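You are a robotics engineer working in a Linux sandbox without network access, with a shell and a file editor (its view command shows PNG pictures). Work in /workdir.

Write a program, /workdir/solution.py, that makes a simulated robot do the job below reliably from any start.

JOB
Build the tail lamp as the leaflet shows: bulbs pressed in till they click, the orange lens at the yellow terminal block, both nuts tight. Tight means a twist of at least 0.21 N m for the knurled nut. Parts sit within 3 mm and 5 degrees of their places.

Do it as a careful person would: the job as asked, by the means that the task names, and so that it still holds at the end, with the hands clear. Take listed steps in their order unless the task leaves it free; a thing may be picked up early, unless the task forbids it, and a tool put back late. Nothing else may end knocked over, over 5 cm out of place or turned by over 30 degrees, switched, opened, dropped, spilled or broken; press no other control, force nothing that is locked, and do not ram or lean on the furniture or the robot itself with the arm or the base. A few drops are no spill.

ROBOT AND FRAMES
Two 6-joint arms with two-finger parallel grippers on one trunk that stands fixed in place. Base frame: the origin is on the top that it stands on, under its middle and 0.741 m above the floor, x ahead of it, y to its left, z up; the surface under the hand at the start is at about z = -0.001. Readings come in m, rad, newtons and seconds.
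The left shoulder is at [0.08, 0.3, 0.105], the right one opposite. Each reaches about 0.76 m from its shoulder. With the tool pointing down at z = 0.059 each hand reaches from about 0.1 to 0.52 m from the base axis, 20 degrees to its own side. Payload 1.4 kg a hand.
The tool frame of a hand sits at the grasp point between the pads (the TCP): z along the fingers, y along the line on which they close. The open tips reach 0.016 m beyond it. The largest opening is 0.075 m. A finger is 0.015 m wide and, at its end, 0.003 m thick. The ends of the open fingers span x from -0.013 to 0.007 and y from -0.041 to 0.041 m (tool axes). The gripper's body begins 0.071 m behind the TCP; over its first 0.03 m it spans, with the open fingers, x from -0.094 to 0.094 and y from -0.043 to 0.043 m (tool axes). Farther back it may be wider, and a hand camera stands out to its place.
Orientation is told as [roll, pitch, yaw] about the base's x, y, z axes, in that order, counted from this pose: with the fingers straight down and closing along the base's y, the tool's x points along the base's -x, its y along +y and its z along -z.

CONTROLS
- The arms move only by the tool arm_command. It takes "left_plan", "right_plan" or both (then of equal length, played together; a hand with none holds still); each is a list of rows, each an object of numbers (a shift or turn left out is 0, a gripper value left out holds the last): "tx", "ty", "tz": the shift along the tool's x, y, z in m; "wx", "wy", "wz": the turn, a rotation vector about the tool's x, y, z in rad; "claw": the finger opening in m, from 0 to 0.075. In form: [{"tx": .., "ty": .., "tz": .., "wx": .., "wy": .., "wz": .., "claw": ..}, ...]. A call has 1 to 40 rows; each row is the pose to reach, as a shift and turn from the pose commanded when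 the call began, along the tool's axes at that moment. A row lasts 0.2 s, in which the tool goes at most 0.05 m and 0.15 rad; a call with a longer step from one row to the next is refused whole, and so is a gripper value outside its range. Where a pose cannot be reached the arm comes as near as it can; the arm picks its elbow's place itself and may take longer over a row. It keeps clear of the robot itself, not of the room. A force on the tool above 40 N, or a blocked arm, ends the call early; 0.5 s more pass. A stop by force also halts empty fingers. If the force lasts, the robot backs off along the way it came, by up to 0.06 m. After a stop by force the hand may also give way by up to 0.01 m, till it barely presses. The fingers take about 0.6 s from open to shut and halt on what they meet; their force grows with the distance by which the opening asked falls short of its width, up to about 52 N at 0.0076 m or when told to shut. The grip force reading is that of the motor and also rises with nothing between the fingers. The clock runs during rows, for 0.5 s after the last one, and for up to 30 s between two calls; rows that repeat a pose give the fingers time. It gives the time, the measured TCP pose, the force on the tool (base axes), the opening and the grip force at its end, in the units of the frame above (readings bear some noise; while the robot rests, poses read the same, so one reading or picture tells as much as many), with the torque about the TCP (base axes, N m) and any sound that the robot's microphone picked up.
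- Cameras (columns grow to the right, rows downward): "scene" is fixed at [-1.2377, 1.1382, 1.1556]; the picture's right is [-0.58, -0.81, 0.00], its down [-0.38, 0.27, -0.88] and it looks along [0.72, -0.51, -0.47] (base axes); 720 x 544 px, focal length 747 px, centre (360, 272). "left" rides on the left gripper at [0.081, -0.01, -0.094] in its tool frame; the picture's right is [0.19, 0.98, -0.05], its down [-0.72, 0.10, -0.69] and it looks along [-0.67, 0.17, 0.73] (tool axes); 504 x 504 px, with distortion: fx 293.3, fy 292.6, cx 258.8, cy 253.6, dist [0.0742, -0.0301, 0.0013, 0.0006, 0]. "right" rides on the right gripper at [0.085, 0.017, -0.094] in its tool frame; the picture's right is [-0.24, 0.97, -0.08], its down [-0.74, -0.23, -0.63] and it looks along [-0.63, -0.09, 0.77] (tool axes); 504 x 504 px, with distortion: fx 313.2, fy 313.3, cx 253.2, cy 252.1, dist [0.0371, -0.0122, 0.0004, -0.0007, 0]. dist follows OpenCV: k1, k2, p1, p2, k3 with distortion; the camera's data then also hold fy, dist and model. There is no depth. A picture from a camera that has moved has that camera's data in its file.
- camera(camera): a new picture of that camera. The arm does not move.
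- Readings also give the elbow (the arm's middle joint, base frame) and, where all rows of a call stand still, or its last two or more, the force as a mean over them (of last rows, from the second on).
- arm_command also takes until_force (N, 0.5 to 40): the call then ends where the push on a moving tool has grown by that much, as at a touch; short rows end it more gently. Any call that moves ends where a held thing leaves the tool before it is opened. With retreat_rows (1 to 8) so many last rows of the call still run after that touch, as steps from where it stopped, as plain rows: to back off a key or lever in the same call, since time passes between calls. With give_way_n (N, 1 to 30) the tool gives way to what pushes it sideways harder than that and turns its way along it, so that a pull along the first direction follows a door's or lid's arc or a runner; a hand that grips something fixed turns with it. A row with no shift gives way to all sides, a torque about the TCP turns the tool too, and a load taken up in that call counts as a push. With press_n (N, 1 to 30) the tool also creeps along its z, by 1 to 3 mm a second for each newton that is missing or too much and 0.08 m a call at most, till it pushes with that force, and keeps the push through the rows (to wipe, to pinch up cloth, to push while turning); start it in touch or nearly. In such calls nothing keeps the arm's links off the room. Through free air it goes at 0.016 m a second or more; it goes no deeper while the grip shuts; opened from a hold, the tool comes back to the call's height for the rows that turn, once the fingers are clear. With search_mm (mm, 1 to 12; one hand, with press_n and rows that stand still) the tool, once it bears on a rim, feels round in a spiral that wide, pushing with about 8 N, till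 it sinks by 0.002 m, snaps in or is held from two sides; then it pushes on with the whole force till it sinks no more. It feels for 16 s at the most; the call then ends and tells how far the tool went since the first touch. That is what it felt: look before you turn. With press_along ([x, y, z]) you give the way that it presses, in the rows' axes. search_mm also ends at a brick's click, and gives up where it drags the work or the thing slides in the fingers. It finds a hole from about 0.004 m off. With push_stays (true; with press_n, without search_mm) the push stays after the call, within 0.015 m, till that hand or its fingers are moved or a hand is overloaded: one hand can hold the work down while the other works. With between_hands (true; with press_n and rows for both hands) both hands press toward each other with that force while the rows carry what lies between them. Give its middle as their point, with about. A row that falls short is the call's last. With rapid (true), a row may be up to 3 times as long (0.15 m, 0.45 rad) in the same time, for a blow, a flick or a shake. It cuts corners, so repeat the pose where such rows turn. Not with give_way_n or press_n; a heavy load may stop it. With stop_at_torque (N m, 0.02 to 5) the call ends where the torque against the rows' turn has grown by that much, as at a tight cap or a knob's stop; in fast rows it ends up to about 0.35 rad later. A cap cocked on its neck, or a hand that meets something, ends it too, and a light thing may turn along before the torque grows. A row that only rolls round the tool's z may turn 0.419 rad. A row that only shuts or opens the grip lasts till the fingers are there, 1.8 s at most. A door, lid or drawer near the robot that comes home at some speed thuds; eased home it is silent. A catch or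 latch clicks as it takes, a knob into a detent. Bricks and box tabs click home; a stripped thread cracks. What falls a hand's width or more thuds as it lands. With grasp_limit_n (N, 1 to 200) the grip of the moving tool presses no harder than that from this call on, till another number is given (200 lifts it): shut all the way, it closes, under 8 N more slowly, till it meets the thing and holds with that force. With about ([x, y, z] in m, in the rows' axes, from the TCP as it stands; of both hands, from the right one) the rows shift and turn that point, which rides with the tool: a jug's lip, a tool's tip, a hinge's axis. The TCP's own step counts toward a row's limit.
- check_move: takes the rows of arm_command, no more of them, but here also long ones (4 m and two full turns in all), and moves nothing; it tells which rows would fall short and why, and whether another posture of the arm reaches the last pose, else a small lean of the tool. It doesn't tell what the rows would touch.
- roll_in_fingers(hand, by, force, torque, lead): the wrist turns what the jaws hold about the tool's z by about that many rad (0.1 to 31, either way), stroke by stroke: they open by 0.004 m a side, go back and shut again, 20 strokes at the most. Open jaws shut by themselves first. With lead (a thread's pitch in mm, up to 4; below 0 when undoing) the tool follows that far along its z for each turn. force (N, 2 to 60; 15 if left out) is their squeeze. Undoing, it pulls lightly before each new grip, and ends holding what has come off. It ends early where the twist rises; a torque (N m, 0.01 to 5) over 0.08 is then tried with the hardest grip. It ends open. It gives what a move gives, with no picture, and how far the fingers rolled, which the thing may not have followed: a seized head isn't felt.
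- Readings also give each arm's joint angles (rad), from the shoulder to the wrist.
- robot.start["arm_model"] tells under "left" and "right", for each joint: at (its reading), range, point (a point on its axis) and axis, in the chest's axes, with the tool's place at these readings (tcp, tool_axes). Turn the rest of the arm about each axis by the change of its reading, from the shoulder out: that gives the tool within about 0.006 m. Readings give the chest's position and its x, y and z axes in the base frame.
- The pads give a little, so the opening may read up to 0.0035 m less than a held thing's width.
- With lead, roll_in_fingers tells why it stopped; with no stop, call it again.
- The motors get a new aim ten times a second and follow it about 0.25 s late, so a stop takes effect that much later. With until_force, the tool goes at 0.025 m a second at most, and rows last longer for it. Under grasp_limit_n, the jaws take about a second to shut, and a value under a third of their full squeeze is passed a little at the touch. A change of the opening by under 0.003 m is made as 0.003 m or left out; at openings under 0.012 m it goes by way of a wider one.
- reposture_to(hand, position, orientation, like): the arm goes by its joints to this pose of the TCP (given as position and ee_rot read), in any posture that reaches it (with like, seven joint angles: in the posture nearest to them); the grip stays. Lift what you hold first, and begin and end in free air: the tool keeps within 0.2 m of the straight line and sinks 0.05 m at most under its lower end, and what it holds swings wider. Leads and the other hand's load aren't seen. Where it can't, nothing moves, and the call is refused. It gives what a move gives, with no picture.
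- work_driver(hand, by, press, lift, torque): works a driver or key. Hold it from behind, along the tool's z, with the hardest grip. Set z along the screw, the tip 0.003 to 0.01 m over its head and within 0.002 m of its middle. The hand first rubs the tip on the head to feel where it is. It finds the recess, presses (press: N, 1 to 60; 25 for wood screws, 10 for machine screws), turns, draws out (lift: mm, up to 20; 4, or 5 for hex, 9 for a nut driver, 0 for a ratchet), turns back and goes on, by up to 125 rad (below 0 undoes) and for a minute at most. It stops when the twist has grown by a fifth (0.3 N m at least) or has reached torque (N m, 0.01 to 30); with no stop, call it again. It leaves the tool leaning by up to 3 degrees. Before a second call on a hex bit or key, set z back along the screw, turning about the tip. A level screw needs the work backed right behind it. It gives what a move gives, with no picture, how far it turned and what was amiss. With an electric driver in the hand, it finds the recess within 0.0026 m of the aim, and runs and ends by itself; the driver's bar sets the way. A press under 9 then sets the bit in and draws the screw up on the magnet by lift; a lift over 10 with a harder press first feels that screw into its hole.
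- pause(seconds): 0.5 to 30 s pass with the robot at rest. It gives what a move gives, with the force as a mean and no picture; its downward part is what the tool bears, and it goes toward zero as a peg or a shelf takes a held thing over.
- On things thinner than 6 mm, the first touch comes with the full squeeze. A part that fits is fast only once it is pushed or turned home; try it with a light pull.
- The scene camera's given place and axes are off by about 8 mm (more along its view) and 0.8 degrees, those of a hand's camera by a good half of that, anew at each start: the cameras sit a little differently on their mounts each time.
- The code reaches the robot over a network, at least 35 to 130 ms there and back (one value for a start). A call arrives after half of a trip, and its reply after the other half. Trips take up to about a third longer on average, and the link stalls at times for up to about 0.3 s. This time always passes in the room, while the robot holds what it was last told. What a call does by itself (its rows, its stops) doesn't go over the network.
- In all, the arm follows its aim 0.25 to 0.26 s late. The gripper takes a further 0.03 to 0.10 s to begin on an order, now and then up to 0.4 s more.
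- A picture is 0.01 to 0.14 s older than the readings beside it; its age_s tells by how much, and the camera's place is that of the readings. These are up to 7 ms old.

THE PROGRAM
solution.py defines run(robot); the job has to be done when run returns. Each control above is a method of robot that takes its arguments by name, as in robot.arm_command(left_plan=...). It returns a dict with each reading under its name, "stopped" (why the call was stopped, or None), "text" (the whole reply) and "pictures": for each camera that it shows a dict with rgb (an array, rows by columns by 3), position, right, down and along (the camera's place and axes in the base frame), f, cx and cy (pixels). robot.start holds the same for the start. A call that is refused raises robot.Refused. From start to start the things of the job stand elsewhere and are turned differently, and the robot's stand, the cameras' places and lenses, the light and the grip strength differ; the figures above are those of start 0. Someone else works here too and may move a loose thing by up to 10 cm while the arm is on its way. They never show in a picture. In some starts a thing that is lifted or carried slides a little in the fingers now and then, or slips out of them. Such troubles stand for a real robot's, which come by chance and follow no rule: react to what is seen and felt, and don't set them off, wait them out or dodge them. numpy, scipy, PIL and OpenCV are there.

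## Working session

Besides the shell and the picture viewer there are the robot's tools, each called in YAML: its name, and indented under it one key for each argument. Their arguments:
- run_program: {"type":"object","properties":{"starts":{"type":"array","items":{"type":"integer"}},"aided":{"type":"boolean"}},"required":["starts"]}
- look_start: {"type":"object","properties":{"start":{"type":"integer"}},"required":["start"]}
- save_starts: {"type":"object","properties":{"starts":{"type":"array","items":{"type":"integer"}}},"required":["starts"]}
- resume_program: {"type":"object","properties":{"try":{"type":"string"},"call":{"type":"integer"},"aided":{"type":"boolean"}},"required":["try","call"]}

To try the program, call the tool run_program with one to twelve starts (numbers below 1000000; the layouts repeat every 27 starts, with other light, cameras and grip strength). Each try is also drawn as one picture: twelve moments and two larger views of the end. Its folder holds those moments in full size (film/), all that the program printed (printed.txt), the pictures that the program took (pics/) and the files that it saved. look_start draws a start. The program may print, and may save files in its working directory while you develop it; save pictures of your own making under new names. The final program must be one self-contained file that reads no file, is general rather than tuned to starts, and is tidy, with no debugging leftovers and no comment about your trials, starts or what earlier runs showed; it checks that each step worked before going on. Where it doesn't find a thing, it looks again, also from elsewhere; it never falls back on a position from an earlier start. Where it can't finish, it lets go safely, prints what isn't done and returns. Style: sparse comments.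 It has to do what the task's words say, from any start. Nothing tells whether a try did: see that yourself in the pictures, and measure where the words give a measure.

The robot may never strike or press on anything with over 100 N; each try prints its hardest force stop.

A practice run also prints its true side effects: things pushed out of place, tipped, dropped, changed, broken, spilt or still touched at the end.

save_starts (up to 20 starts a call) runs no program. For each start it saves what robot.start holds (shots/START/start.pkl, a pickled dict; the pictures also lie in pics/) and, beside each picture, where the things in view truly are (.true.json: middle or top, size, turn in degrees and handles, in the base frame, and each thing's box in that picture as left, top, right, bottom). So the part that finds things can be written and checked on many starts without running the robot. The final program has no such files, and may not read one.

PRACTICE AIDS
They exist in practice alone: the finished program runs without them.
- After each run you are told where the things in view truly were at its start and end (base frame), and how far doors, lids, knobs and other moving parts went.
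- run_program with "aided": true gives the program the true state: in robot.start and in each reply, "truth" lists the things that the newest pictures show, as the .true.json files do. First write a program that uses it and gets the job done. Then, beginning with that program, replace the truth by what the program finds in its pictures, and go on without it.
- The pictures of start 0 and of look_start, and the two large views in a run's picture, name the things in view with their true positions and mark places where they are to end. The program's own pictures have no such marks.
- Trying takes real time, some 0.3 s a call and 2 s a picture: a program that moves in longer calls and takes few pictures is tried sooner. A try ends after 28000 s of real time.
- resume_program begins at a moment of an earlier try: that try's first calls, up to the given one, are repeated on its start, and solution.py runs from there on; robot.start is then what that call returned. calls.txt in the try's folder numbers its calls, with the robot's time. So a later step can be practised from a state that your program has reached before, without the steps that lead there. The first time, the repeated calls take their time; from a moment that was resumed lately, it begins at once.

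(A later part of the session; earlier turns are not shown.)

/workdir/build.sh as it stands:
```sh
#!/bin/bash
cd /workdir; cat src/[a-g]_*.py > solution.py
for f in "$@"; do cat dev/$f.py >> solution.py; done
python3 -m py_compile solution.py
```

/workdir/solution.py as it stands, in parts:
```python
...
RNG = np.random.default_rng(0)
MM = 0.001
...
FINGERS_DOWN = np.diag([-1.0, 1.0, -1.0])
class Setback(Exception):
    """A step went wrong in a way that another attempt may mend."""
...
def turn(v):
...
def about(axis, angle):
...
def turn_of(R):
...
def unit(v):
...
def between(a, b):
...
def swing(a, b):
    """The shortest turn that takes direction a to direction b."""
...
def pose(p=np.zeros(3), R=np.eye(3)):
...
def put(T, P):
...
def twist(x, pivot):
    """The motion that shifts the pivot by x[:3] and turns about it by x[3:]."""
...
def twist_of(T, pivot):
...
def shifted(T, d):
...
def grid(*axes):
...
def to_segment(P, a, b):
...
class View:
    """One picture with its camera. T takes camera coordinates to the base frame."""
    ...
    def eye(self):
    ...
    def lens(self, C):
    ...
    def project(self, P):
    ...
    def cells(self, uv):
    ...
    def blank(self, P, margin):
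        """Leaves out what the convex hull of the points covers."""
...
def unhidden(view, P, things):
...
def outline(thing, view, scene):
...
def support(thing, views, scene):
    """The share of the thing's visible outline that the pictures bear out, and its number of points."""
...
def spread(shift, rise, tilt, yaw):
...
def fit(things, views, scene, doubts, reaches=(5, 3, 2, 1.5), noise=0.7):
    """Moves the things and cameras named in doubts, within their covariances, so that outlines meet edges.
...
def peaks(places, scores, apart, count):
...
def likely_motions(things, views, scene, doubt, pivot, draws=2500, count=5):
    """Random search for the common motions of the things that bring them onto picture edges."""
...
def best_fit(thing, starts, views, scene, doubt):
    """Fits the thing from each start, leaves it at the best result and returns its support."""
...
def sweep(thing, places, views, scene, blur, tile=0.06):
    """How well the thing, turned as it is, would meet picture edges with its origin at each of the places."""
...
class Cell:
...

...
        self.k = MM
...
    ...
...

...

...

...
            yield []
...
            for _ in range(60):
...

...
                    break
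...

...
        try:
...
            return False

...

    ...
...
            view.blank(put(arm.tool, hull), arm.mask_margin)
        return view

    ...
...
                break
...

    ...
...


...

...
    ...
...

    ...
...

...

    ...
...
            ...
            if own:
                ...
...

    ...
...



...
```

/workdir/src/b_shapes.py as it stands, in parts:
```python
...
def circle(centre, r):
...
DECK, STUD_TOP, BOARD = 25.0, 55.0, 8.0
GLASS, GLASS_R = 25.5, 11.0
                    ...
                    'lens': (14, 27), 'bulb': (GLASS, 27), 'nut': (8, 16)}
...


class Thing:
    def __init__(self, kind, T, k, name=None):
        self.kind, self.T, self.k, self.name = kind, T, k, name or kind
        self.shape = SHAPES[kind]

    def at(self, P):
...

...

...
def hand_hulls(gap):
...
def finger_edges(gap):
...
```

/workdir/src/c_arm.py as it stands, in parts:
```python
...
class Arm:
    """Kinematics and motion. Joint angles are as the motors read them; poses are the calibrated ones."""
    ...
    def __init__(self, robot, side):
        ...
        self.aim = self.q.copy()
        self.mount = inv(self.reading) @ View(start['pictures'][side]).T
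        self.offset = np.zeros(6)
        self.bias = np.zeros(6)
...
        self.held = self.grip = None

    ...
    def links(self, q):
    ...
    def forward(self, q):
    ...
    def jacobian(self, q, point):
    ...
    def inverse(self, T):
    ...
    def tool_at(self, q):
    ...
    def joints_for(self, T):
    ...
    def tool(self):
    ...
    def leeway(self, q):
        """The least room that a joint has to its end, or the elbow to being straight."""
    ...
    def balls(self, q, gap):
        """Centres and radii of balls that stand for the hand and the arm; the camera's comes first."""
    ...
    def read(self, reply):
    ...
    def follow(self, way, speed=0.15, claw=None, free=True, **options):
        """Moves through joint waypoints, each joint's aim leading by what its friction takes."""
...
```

```bash
cd /workdir && ls src && cat > src/e_cell.py <<'E'
# ---------------------------------------------------------------- the two arms among the things

class Fingers(Thing):
    def __init__(self, gap):
        super().__init__('nut', np.eye(4), MM)
        self.gap = gap

    def edges(self, eye):
        return finger_edges(self.gap)


def bearing(azimuth, tilt):
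    return np.array([np.cos(azimuth) * np.sin(tilt), np.sin(azimuth) * np.sin(tilt), np.cos(tilt)])


class Cell:
    """Where things are, and how to move and look without touching them."""
    BLIND_FLOOR = 0.09

    def __init__(self, robot):
        self.robot = robot
        self.left, self.right = self.arms = Arm(robot, 'left'), Arm(robot, 'right')
        self.k = MM
        self.things = []
        self.housing = self.board = None
        self.floor = self.BLIND_FLOOR

    def other(self, arm):
        return self.right if arm is self.left else self.left

    @property
    def table(self):
        return self.board.at(-BOARD * Z)[2]

    def add(self, kind, T, name=None):
        self.things.append(Thing(kind, T, self.k, name))
        return self.things[-1]

    def loaded_balls(self, arm, q, gap):
        centres, radii = arm.balls(q, gap)
        if arm.held is None:
            return centres, radii
        load = LOAD_BALLS[arm.held.kind] * self.k
        return np.concatenate([centres, put(arm.tool_at(q) @ arm.grip, load[:, :3])], -2), np.r_[radii, load[:, 3]]

    def clearance(self, arm, q, gap, ignore=(), floor=None, loaded=True):
        """The least room round the arm for each of the postures q; room round the robot itself counts less."""
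        centres, radii = self.loaded_balls(arm, q, gap) if loaded else arm.balls(q, gap)
        room = (centres[..., 2] - radii)[:, radii < 0.04].min(1) - (self.floor if floor is None else floor)
        for thing in self.things:
            if thing is not arm.held and thing not in ignore:
                near = norm(centres - thing.pivot, axis=-1) < thing.reach + 0.07
                gaps = np.full(near.shape, 0.07)
                gaps[near] = thing.distance(centres[near])
                room = np.minimum(room, (gaps - radii).min(1))
        upper = put(arm.links(q)[1], arm.points[1:3])
        hand = radii < 0.04
        own = to_segment(centres[:, hand], upper[:, :1], upper[:, 1:]) - 0.046
        foot = to_segment(centres[:, hand], arm.base, arm.base + 0.1 * Z) - 0.065
        mast = to_segment(centres, 0 * Z, Z) - 0.065
        room = np.min([room, (np.minimum(own, foot) - radii[hand]).min(1), (mast - radii).min(1)], 0)
        other = self.other(arm)
        theirs, their_radii = other.balls(other.q, other.gap)
        pick = lambda r: (r > 0.005) | (np.arange(len(r)) % 3 == 0)
        mine, its = pick(radii), pick(their_radii)
        apart = norm(centres[:, mine, None] - theirs[its], axis=-1) - radii[mine, None] - their_radii[its]
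        return np.minimum(room, apart.min((1, 2)) - 0.02)

    def route(self, arm, goal, gap):
        """A clear way in joint space, over raised waypoints if need be."""
        floor = min(self.floor, arm.tool[2, 3] - 0.03, arm.tool_at(goal)[2, 3] - 0.03)
        ends = self.clearance(arm, np.array([arm.q, goal]), gap, floor=floor)

        def raised(q, by):
            T = shifted(arm.tool_at(q), by * Z)
            return np.clip(arm.joints_for(T), arm.limits[:, 0] + [0, 0, 0.4, 0, 0, 0] + 0.05, arm.limits[:, 1] - 0.05)

        def detours():
            yield []
            for up, down in ((0, 0.04), (0.04, 0), (0.04, 0.04), (0.08, 0.08), (0.13, 0.13)):
                yield [raised(arm.q, up), raised(goal, down)]
            for _ in range(60):
                middle = (arm.q + goal) / 2 + RNG.normal(size=6) * 0.35
                yield [raised(arm.q, RNG.uniform(0, 0.06)), raised(middle, 0.05), raised(goal, RNG.uniform(0, 0.06))]

        best = (-np.inf, None)
        for via in detours():
            stops = [arm.q] + via + [goal]
            way = np.vstack([np.linspace(a, b, int(np.abs(b - a).max() / 0.04) + 2) for a, b in zip(stops, stops[1:])])
            gone = np.r_[0, np.cumsum(np.abs(np.diff(way, axis=0)).max(1))]
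            wanted = np.minimum(0.014, np.minimum(ends[0] + 0.05 * gone, ends[1] + 0.05 * (gone[-1] - gone)) - 0.002)
            spare = (self.clearance(arm, way, gap, floor=floor) - wanted).min()
            if spare > max(best[0], -0.008) and self.allowed(arm, way):
                best = (spare, way)
                if spare >= 0:
                    break
        return best[1]

    def allowed(self, arm, way):
        rows = arm.rows(way[np.linspace(0, len(way) - 1, min(len(way), 16)).astype(int)][1:])
        try:
            return 'fall short' not in self.robot.check_move(**{arm.side + '_plan': rows})['text']
        except self.robot.Refused:
            return False

    def travel(self, arm, goals, gap=None):
        """Goes to the first of the postures that a clear way leads to, and returns its index."""
        for index, goal in enumerate(np.reshape(goals, (-1, 6))[:4]):
            way = self.route(arm, goal, max(arm.gap, gap or 0))
            if way is not None:
                if not arm.follow(way, 0.12 if arm.held else 0.17, claw=gap):
                    raise Setback(f'the {arm.side} arm was stopped on its way')
                return index
        raise Setback(f'the {arm.side} arm has no clear way')

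    def park(self, arm):
        side = np.sign(arm.base[1])
        headings = side * np.array([0.9, 0.6, 1.2]) if arm is self.left else np.array([0.2, 0, -0.3])
        R = about(Z, headings)
        goals = arm.joints_for(pose(arm.base + R @ [0.25, 0, 0.13], R @ FINGERS_DOWN))
        if np.abs(goals - arm.q).max(1).min() > 0.1:
            self.travel(arm, goals)

    def blank_view(self, arm, picture):
        view = View(picture)
        view.arm, view.q, view.gap = arm, arm.q.copy(), arm.gap
        view.T = arm.tool @ arm.mount
        for hull in hand_hulls(arm.gap):
            view.blank(put(arm.tool, hull), 14 if arm.mount is arm.given_mount else 3)
        return view

    def photo(self, arm):
        picture = self.robot.camera(camera=arm.side)['pictures'][arm.side]
        view, other = self.blank_view(arm, picture), self.other(arm)
        for hull in hand_hulls(other.gap):
            view.blank(put(other.tool, hull), 4)
        for centre, r in zip(*other.balls(other.q, other.gap)):
            if r > 0.011:
                view.blank(centre + r * circle(0 * Z, 1)[1] @ swing(Z, centre - view.eye).T, 1)
        return view

    def vantages(self, arm, points, toward, distance, loose=0.3, ignore=()):
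        """Postures from which the camera sees the points from about that side and distance, the best first."""
        points = np.reshape(points, (-1, 3))
        target, n = points.mean(0), 5000
        sides = unit(unit(toward) + RNG.normal(size=(n, 3)) * RNG.uniform(0.05, 0.8, (n, 1)))
        stretch, off = RNG.normal(size=n) * 0.2, RNG.normal(size=(n, 3)) * [0.2, 0.15, 0]
        rays = unit([0, -0.36, 1] + off)
        cameras = pose(target + sides * distance * np.exp(stretch)[:, None],
                       turn(sides * RNG.uniform(-np.pi, np.pi, (n, 1))) @ swing(rays, -sides))
        q = arm.joints_for(cameras @ inv(arm.mount))
        cost = (between(sides, toward) / loose) ** 2 + (stretch / 0.2) ** 2 + (norm(off, axis=1) / 0.3) ** 2
        cost += 0.3 * ((q - arm.q) ** 2).sum(1)
        keep = np.flatnonzero(arm.leeway(q) > 0.08)
        frame = self.blank_view(arm, self.robot.start['pictures'][arm.side])
        roomy = cv2.erode(frame.free, np.ones((21, 21), np.uint8))
        cost[keep] += 12 * (1 - roomy[frame.cells(frame.lens(put(inv(cameras[keep]), points)))].mean(1))
        keep, chosen = keep[np.argsort(cost[keep])], []
        for first in range(0, len(keep), 60):
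            batch = keep[first:first + 60]
            chosen += list(batch[self.clearance(arm, q[batch], arm.gap) > 0.014])
            if len(chosen) > 25:
                break
        blockers = [thing for thing in self.things if thing not in ignore]
        for i in chosen[:60]:
            frame.T = cameras[i]
            cost[i] += 8 * (1 - unhidden(frame, points, blockers).mean())
        return q[sorted(chosen[:60], key=lambda i: cost[i])]

    def look(self, arm, points, toward=Z, distance=0.2, **options):
        self.travel(arm, self.vantages(arm, points, toward, distance, **options))
        return self.photo(arm)

    def camera_doubt(self, view, joints=np.eye(6) * 0.002 ** 2):
        J = view.arm.jacobian(view.q, view.eye)
        return J @ joints @ J.T + spread(0.3 * MM, 0.3 * MM, 0.001, 0.001)

    def register(self, view, landmarks, doubt):
        """Finds the camera's pose from the landmarks in its picture; returns their support and its covariance."""
        start, results = view.T, []
        for M in [np.eye(4)] + likely_motions(landmarks, [view], landmarks, doubt, view.eye):
            view.T = inv(M) @ start
            left = fit(landmarks, [view], self.things, {view: 4 * doubt})[view]
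            shares, counts = np.array([support(thing, [view], self.things) for thing in landmarks]).T
            results.append(((shares - 0.25) @ counts, shares @ counts / (counts.sum() + 10), view.T, left))
        _, share, view.T, left = max(results, key=lambda result: result[0])
        return share, left


class Calibration:
    """Finds the housing and its board and, from views of them, the errors of the joints and camera mounts."""
    OFFSETS = [0.025, 0.015, 0.015, 0.035, 0.045, 0.055]
    MOUNT = np.diag([0.003, 0.003, 0.006, 0.007, 0.007, 0.007]) ** 2

    def __init__(self, cell):
        self.cell, self.views, self.sightings = cell, [], []
        self.mounts = {}
        for arm in cell.arms:
            R = np.kron(np.eye(2), arm.mount[:3, :3])
            self.mounts[arm] = (arm.mount, R @ self.MOUNT @ R.T)
        self.x = np.zeros(29)

    def run(self):
        cell = self.cell
        self.find_housing()
        for arm in cell.arms:
            home = np.arctan2(*(arm.base - cell.housing.pivot)[1::-1])
            cell.park(cell.other(arm))
            for index, (azimuth, tilt, distance, x, y) in enumerate(self.tour(arm)):
                if arm is cell.left and index == 3:
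                    self.find_board()
                if index == 5:
                    arm.fingers(0.02)
                spots = cell.housing.pivot + [x, y, 0] + np.outer([-0.09, 0, 0.09], cell.housing.T[:3, 0])
                self.sight(cell.look(arm, spots, bearing(home + azimuth, tilt), distance))
            self.measure_fingers(arm)
            arm.fingers(0.075)
        self.refine()
        for arm in cell.arms:
            if sum(view.arm is arm for view, _, _ in self.sightings) < 5:
                raise Setback(f'the {arm.side} arm could not be calibrated')

    def tour(self, arm):
        if arm is self.cell.left:
            return [(0, 0.4, 0.25, 0, 0), (1.3, 0.5, 0.25, 0, 0), (-1.3, 0.4, 0.27, 0, 0.03), (0.5, 0.8, 0.2, 0.04, 0),
                    (0.6, 0.4, 0.3, 0.08, 0.14), (-1.5, 0.8, 0.2, 0, 0), (1.8, 0.8, 0.22, 0, 0.05),
                    (0, 0, 0.18, 0, -0.03), (2.0, 0.4, 0.27, 0.06, 0.15), (-0.7, 0.5, 0.28, 0.05, 0.12)]
        return [(0, 0.5, 0.27, 0, 0), (0.8, 0.7, 0.26, 0, 0), (-0.8, 0.7, 0.26, 0.02, 0), (0, 1.0, 0.3, 0.03, 0),
                (0, 0.3, 0.2, 0, -0.06), (0.6, 1.0, 0.22, 0, -0.03), (-0.7, 1.0, 0.22, 0.02, -0.03),
                (0.1, 0.75, 0.36, 0.04, -0.03), (-1.4, 0.4, 0.24, 0.03, -0.05), (1.4, 0.4, 0.24, 0.03, -0.05)]

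    def find_housing(self):
        cell = self.cell
        housing = Thing('housing', np.eye(4), MM)
        for x, y in ((0.26, 0.17), (0.3, 0.3), (0.28, 0.05), (0.38, 0.17), (0.25, 0.42), (0.2, 0.15)):
            view = cell.look(cell.left, grid((x - 0.05, x + 0.05), (y - 0.15, y, y + 0.15), (0.02,)), Z, 0.3)
            places = grid(x + np.arange(-0.12, 0.12, 0.005), y + np.arange(-0.14, 0.14, 0.005), (0.003,))
            guesses = []
            for yaw in np.radians(np.arange(-130, -49, 4)):
                housing.T = pose(R=about(Z, yaw))
                scores = sweep(housing, places, [view], [], 4, tile=0.3)
                guesses += [(scores[i], pose(places[i], about(Z, yaw))) for i in peaks(places, scores, 0.025, 3)]
            doubt, starts = spread(0.008, 0.018, 0.04, 0.03), []
            for _, housing.T in sorted(guesses, key=lambda guess: -guess[0])[:8]:
                starts += [M @ housing.T for M in likely_motions([housing], [view], [], doubt, housing.pivot, count=2)]
            if best_fit(housing, starts, [view], [], doubt) > 0.6 and support(housing, [view], [])[1] > 120:
                cell.housing = housing
                cell.things.append(housing)
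                self.origin = pose(housing.T[:3, 3], about(Z, np.arctan2(housing.T[1, 0], housing.T[0, 0])))
                self.views.append(view)
                self.record(view)
                return self.solve()
        raise Setback('the housing was not found')

    def find_board(self):
        cell = self.cell
        views = [view for view, _, _ in self.sightings]
        board = Thing('board', cell.housing.T, cell.k)
        places = cell.housing.at(grid(np.arange(-110, 110, 3), np.arange(-110, 110, 3), (0,)))
        guesses = peaks(places, sweep(board, places, views, [], 4, tile=1), 0.012, 6)
        starts = pose(places[guesses], cell.housing.T[:3, :3])
        if best_fit(board, starts, views, cell.things, spread(0.005, 0, 0, 0.03)) < 0.15:
            raise Setback('the board was not found')
        cell.board = board
        cell.things.append(board)
        self.refine()

    @property
    def landmarks(self):
        return [thing for thing in (self.cell.housing, self.cell.board) if thing]

    def sight(self, view):
        self.views.append(view)
        steps = 1e-5 * np.eye(len(self.x))
        poses = np.array([self.seen_from_housing(self.x + step, view.arm, view.q) for step in steps])
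        poses[:, :3, 3] *= self.cell.k
        J = twist_of(self.cell.housing.T @ poses @ inv(view.T), view.eye).T / 1e-5
        doubt = 2 * J @ self.covariance @ J.T + 4 * self.cell.camera_doubt(view)
        self.cell.register(view, self.landmarks, doubt)
        if support(self.cell.housing, [view], self.cell.things)[0] > 0.55:
            self.record(view)
            self.solve()

    def record(self, view):
        cell = self.cell
        left = fit(self.landmarks, [view], cell.things, {view: spread(0.02, 0.02, 0.1, 0.1)}, (2, 1.5))[view]
        relative = inv(cell.housing.T) @ view.T
        relative[:3, 3] /= cell.k
        doubt = left + cell.camera_doubt(view, np.eye(6) * 0.0012 ** 2)
        self.sightings.append((view, relative, inv(np.linalg.cholesky(doubt))))

    def unpack(self, x):
        housing = twist(np.r_[x[:3], 0, 0, x[3]], self.origin[:3, 3]) @ self.origin
        arms = {arm: (part[:6], twist(part[6:], self.mounts[arm][0][:3, 3]) @ self.mounts[arm][0])
                for arm, part in zip(self.cell.arms, x[5:].reshape(2, 12))}
        return housing, MM * (1 + x[4]), arms

    def seen_from_housing(self, x, arm, q):
        housing, k, arms = self.unpack(x)
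        relative = inv(housing) @ arm.forward(q + arms[arm][0]) @ arms[arm][1]
        relative[:3, 3] /= k
        return relative

    def misfit(self, x):
        housing, k, arms = self.unpack(x)
        terms = [x[:4] / 0.1, [(housing[2, 3] - 0.004) / 0.015, x[4] / 0.05]]
        for (arm, (offset, mount)), part in zip(arms.items(), x[5:].reshape(2, 12)):
            terms += [offset / self.OFFSETS, np.linalg.solve(np.linalg.cholesky(self.mounts[arm][1]), part[6:])]
            own = [(view.q, relative, white) for view, relative, white in self.sightings if view.arm is arm]
            if own:
                q, relative, white = map(np.array, zip(*own))
                relative[:, :3, 3] *= k
                seen, expected = housing @ relative, arm.forward(q + offset) @ mount
                miss = np.einsum('nij,nj->ni', white, np.c_[(seen - expected)[:, :3, 3], turn_of(seen @ inv(expected))])
                terms.append((miss / (1 + (miss ** 2).sum(1, keepdims=True) / 25) ** 0.35).ravel())
        return np.concatenate(terms)

    def solve(self):
        cell = self.cell
        result = least_squares(self.misfit, self.x, x_scale=0.01, max_nfev=25, ftol=1e-4)
        self.x, self.covariance = result.x, inv(result.jac.T @ result.jac)
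        housing, k, arms = self.unpack(self.x)
        if cell.board:
            relative = inv(cell.housing.T) @ cell.board.T
            cell.board.T, cell.board.k = housing @ pose(relative[:3, 3] * k / cell.k, relative[:3, :3]), k
        cell.housing.T, cell.housing.k, cell.k = housing, k, k
        for arm in cell.arms:
            arm.offset, arm.mount = arms[arm]

    def refine(self):
        cell = self.cell
        for _ in range(2):
            for view in self.views:
                view.T = view.arm.tool_at(view.q) @ view.arm.mount
            doubts = {view: 4 * cell.camera_doubt(view) for view in self.views}
            fit(self.landmarks, self.views, cell.things, {cell.board: spread(0.003, 0, 0, 0.01), **doubts})
            self.sightings = []
            for view in self.views:
                if support(cell.housing, [view], cell.things)[0] > 0.5:
                    self.record(view)
            self.solve()

    def measure_fingers(self, arm):
        """The fingers stand still in the pictures, so a mean picture shows where the camera sits to them."""
        picture, (mount, doubt), estimates = self.cell.robot.start['pictures'][arm.side], self.mounts[arm], []
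        for wide in (True, False):
            views = [view for view in self.views if view.arm is arm and (view.gap > 0.05) == wide]
            mean = View(dict(picture, rgb=np.mean([view.rgb for view in views], 0)))
            fingers, results = Fingers(np.mean([view.gap for view in views])), []
            mean.T = arm.mount
            for M in [np.eye(4)] + likely_motions([fingers], [mean], [], doubt / 4, mean.eye):
                mean.T = pose(put(inv(M), arm.mount[:3, 3]), mount[:3, :3])
                left = fit([fingers], [mean], [], {mean: doubt}, (8, 5, 3, 2))[mean]
                results.append((support(fingers, [mean], [])[0], mean.T, left))
            share, T, left = max(results, key=lambda result: result[0])
            if share > 0.5:
                estimates.append((twist_of(T @ inv(mount), mount[:3, 3]), left))
        if estimates:
            x, left = (np.mean(column, 0) for column in zip(*estimates))
            self.mounts[arm] = (twist(x, mount[:3, 3]) @ mount, left + spread(0.2 * MM, 0.2 * MM, 0, 0))
            self.solve()
        arm.mask_margin = 3


E
python3 - <<'E'
import re
p='/workdir/src/b_shapes.py'; s=open(p).read()
s=s.replace("""

class Thing:""","""PLATES = ('reflector', 'gasket', 'bezel')
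LOAD_BALLS = {'lens': np.array([(x, y, 12, 14) for x in (-9, 9) for y in (-9, 9)]), 'nut': np.array([(0, 0, 8, 15)]),
              'bulb': np.array([(0, 0, GLASS, GLASS_R), (0, 0, 6, 9)]),
              **dict.fromkeys(PLATES, grid(np.linspace(-122, 122, 13), (-22, 0, 22), (3,), (7,)))}


class Thing:""",1).replace("16)}\nPLATES","16)}\nPLATES")
open(p,'w').write(s)
p='/workdir/src/c_arm.py'; s=open(p).read()
s=s.replace("self.mount = self.given_mount = ","self.mount = ").replace("        self.doubt = np.diag([0.025, 0.02, 0.02, 0.04, 0.05, 0.06]) ** 2\n","        self.mask_margin = 14\n")
open(p,'w').write(s)
p='/workdir/src/e_cell.py'; s=open(p).read()
s=s.replace("14 if arm.mount is arm.given_mount else 3","arm.mask_margin")
open(p,'w').write(s)
E
cat > dev/dbg.py <<'E'

# ======== dev only
import pickle, time, os, sys, traceback
np.set_printoptions(suppress=True, linewidth=200, precision=2)
def overlay(view, things, scene, scale=2, crop=None):
    im = cv2.resize(np.uint8(view.rgb[..., ::-1]), None, fx=scale, fy=scale, interpolation=cv2.INTER_CUBIC)
    im = (255 * (im / 255.) ** 0.8).astype(np.uint8)
    m = cv2.resize(view.free, None, fx=scale, fy=scale, interpolation=cv2.INTER_NEAREST)
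    cv2.drawContours(im, cv2.findContours(m, cv2.RETR_LIST, cv2.CHAIN_APPROX_SIMPLE)[0], -1, (255, 255, 0), 1)
    for t in things:
        P, _ = outline(t, view, scene)
        col = {'housing': (0, 0, 255), 'board': (255, 0, 255), 'leaflet': (255, 0, 255)}.get(t.kind, (255, 60, 0) if t.reach < .05 else (0, 255, 0))
        for p in view.project(P): cv2.circle(im, tuple(np.round(((p + .5) * scale - .5) * 16).astype(int)), 16, col, -1, cv2.LINE_AA, 4)
    if crop is not None:
        c = np.clip(view.project(crop[0]), 0, 503) * scale
        im = cv2.getRectSubPix(im, (crop[1], crop[1]), (float(c[0]), float(c[1])))
    return im
def _vget(self):
    d = dict(self.__dict__); d['maps'] = {}; d['distances'] = None; d.pop('image'); d['free'] = np.packbits(d['free']); return d
def _vset(self, d):
    self.__dict__.update(d); self.image = cv2.GaussianBlur(self.rgb.astype(np.float32), (0, 0), 0.7); self.free = np.unpackbits(self.free).reshape(self.rgb.shape[:2])
View.__getstate__, View.__setstate__ = _vget, _vset
class _P(pickle.Pickler):
    def persistent_id(self, o):
        if o is self.robot: return 'robot'
        if isinstance(o, type) and globals().get(o.__name__) is o and o.__module__ == View.__module__: return 'cls:' + o.__name__
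class _U(pickle.Unpickler):
    def persistent_load(self, k): return self.robot if k == 'robot' else globals()[k[4:]]
def dump(obj, robot, name):
    with open(name, 'wb') as f:
        p = _P(f); p.robot = robot; p.dump(obj)
def load(name, robot=None):
    with open(name, 'rb') as f:
        u = _U(f); u.robot = robot; return u.load()
def say(*a):
    with open('log.txt', 'a') as f: print(*a, file=f)
E
cat > dev/r_cal.py <<'E'
def run(robot):
    cell = Cell(robot); cal = Calibration(cell)
    _s = Calibration.solve
    def solve(self):
        _s(self); say(len(self.views), len(self.sightings), 'k %.4f' % (cell.k * 1e3), cell.housing.at([0, -8, 0]) * 1e3, self.x[5:] * 1e3, 'cpu %.0f' % time.process_time())
    Calibration.solve = solve
    Calibration.measure_fingers = lambda s, a: None
    try: cal.run()
    except Exception: traceback.print_exc()
    dump((cell, cal, robot.start), robot, 'state.pkl')
    print(len(cal.views), len(cal.sightings), cell.k * 420, cell.housing.at([0, -8, 0]) * 1e3, time.process_time())
E
./build.sh dbg r_cal && cat > dev/t7.py <<'E'
import sys; sys.path.insert(0,'/workdir')
from solution import *
class R: start=pickle.load(open('/workdir/shots/5/start.pkl','rb'))
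cell=Cell(R)
D=pickle.load(open('/workdir/runs/005_start5/log.pkl','rb'))['log']
for a in cell.arms:
    E=[(a.inverse(pose(l['p'],l['R']))-l['q'])*1e3 for l in D if l['arm']==a.side]; print(np.mean(E,0),np.std(E,0))
    q=np.array([l['q'] for l in D if l['arm']==a.side]); print(abs(a.inverse(a.forward(q))-q).max())
t=time.time(); q=cell.vantages(cell.left,grid((.21,.31),(.02,.17,.32),(.02,)),Z,.3); print(q[:3],cell.left.tool_at(q[0])@cell.left.mount,time.time()-t)
E
OMP_NUM_THREADS=1 python3 dev/t7.py
```

```text
a_geom.py
b_shapes.py
c_arm.py
d_vision.py
[-0.23 -0.06 -0.09  0.28 -0.1  -0.23] [0.9  0.98 0.86 0.71 1.03 1.13]
0.0001253624784421925
[ 0.53  0.27 -0.62  0.44  0.13  0.47] [0.83 0.94 0.99 1.1  0.78 1.04]
5.376101826798374e-05
[[-0.01 -0.34  1.93  1.44  1.06  1.89]
 [ 1.11 -0.32  2.04  1.41  2.   -1.76]
 [ 1.35 -0.5   2.09  1.45  1.93 -1.89]] [[-0.86 -0.47 -0.17  0.3 ]
 [-0.5   0.86  0.14  0.16]
 [ 0.08  0.2  -0.98  0.34]
 [ 0.    0.    0.    1.  ]] 0.03565669059753418
```

```bash
cd /workdir && ls && cat build.sh && wc -l src/*.py dev/*.py
```

```text
__pycache__
build.sh
dev
mont.py
pics
runs
shots
show_truth.py
solution.py
src
start0
summ.py
v
#!/bin/bash
cd /workdir; cat src/[a-g]_*.py > solution.py
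for f in "$@"; do cat dev/$f.py >> solution.py; done
python3 -m py_compile solution.py
   95 src/a_geom.py
  246 src/b_shapes.py
  194 src/c_arm.py
  262 src/d_vision.py
  364 src/e_cell.py
   69 dev/base0.py
   36 dev/dbg.py
   12 dev/plot.py
   11 dev/r_cal.py
    9 dev/t1.py
   51 dev/t2.py
   34 dev/t3.py
   50 dev/t4.py
   22 dev/t5.py
   64 dev/t6.py
    9 dev/t7.py
   63 dev/vis0.py
 1591 total
```

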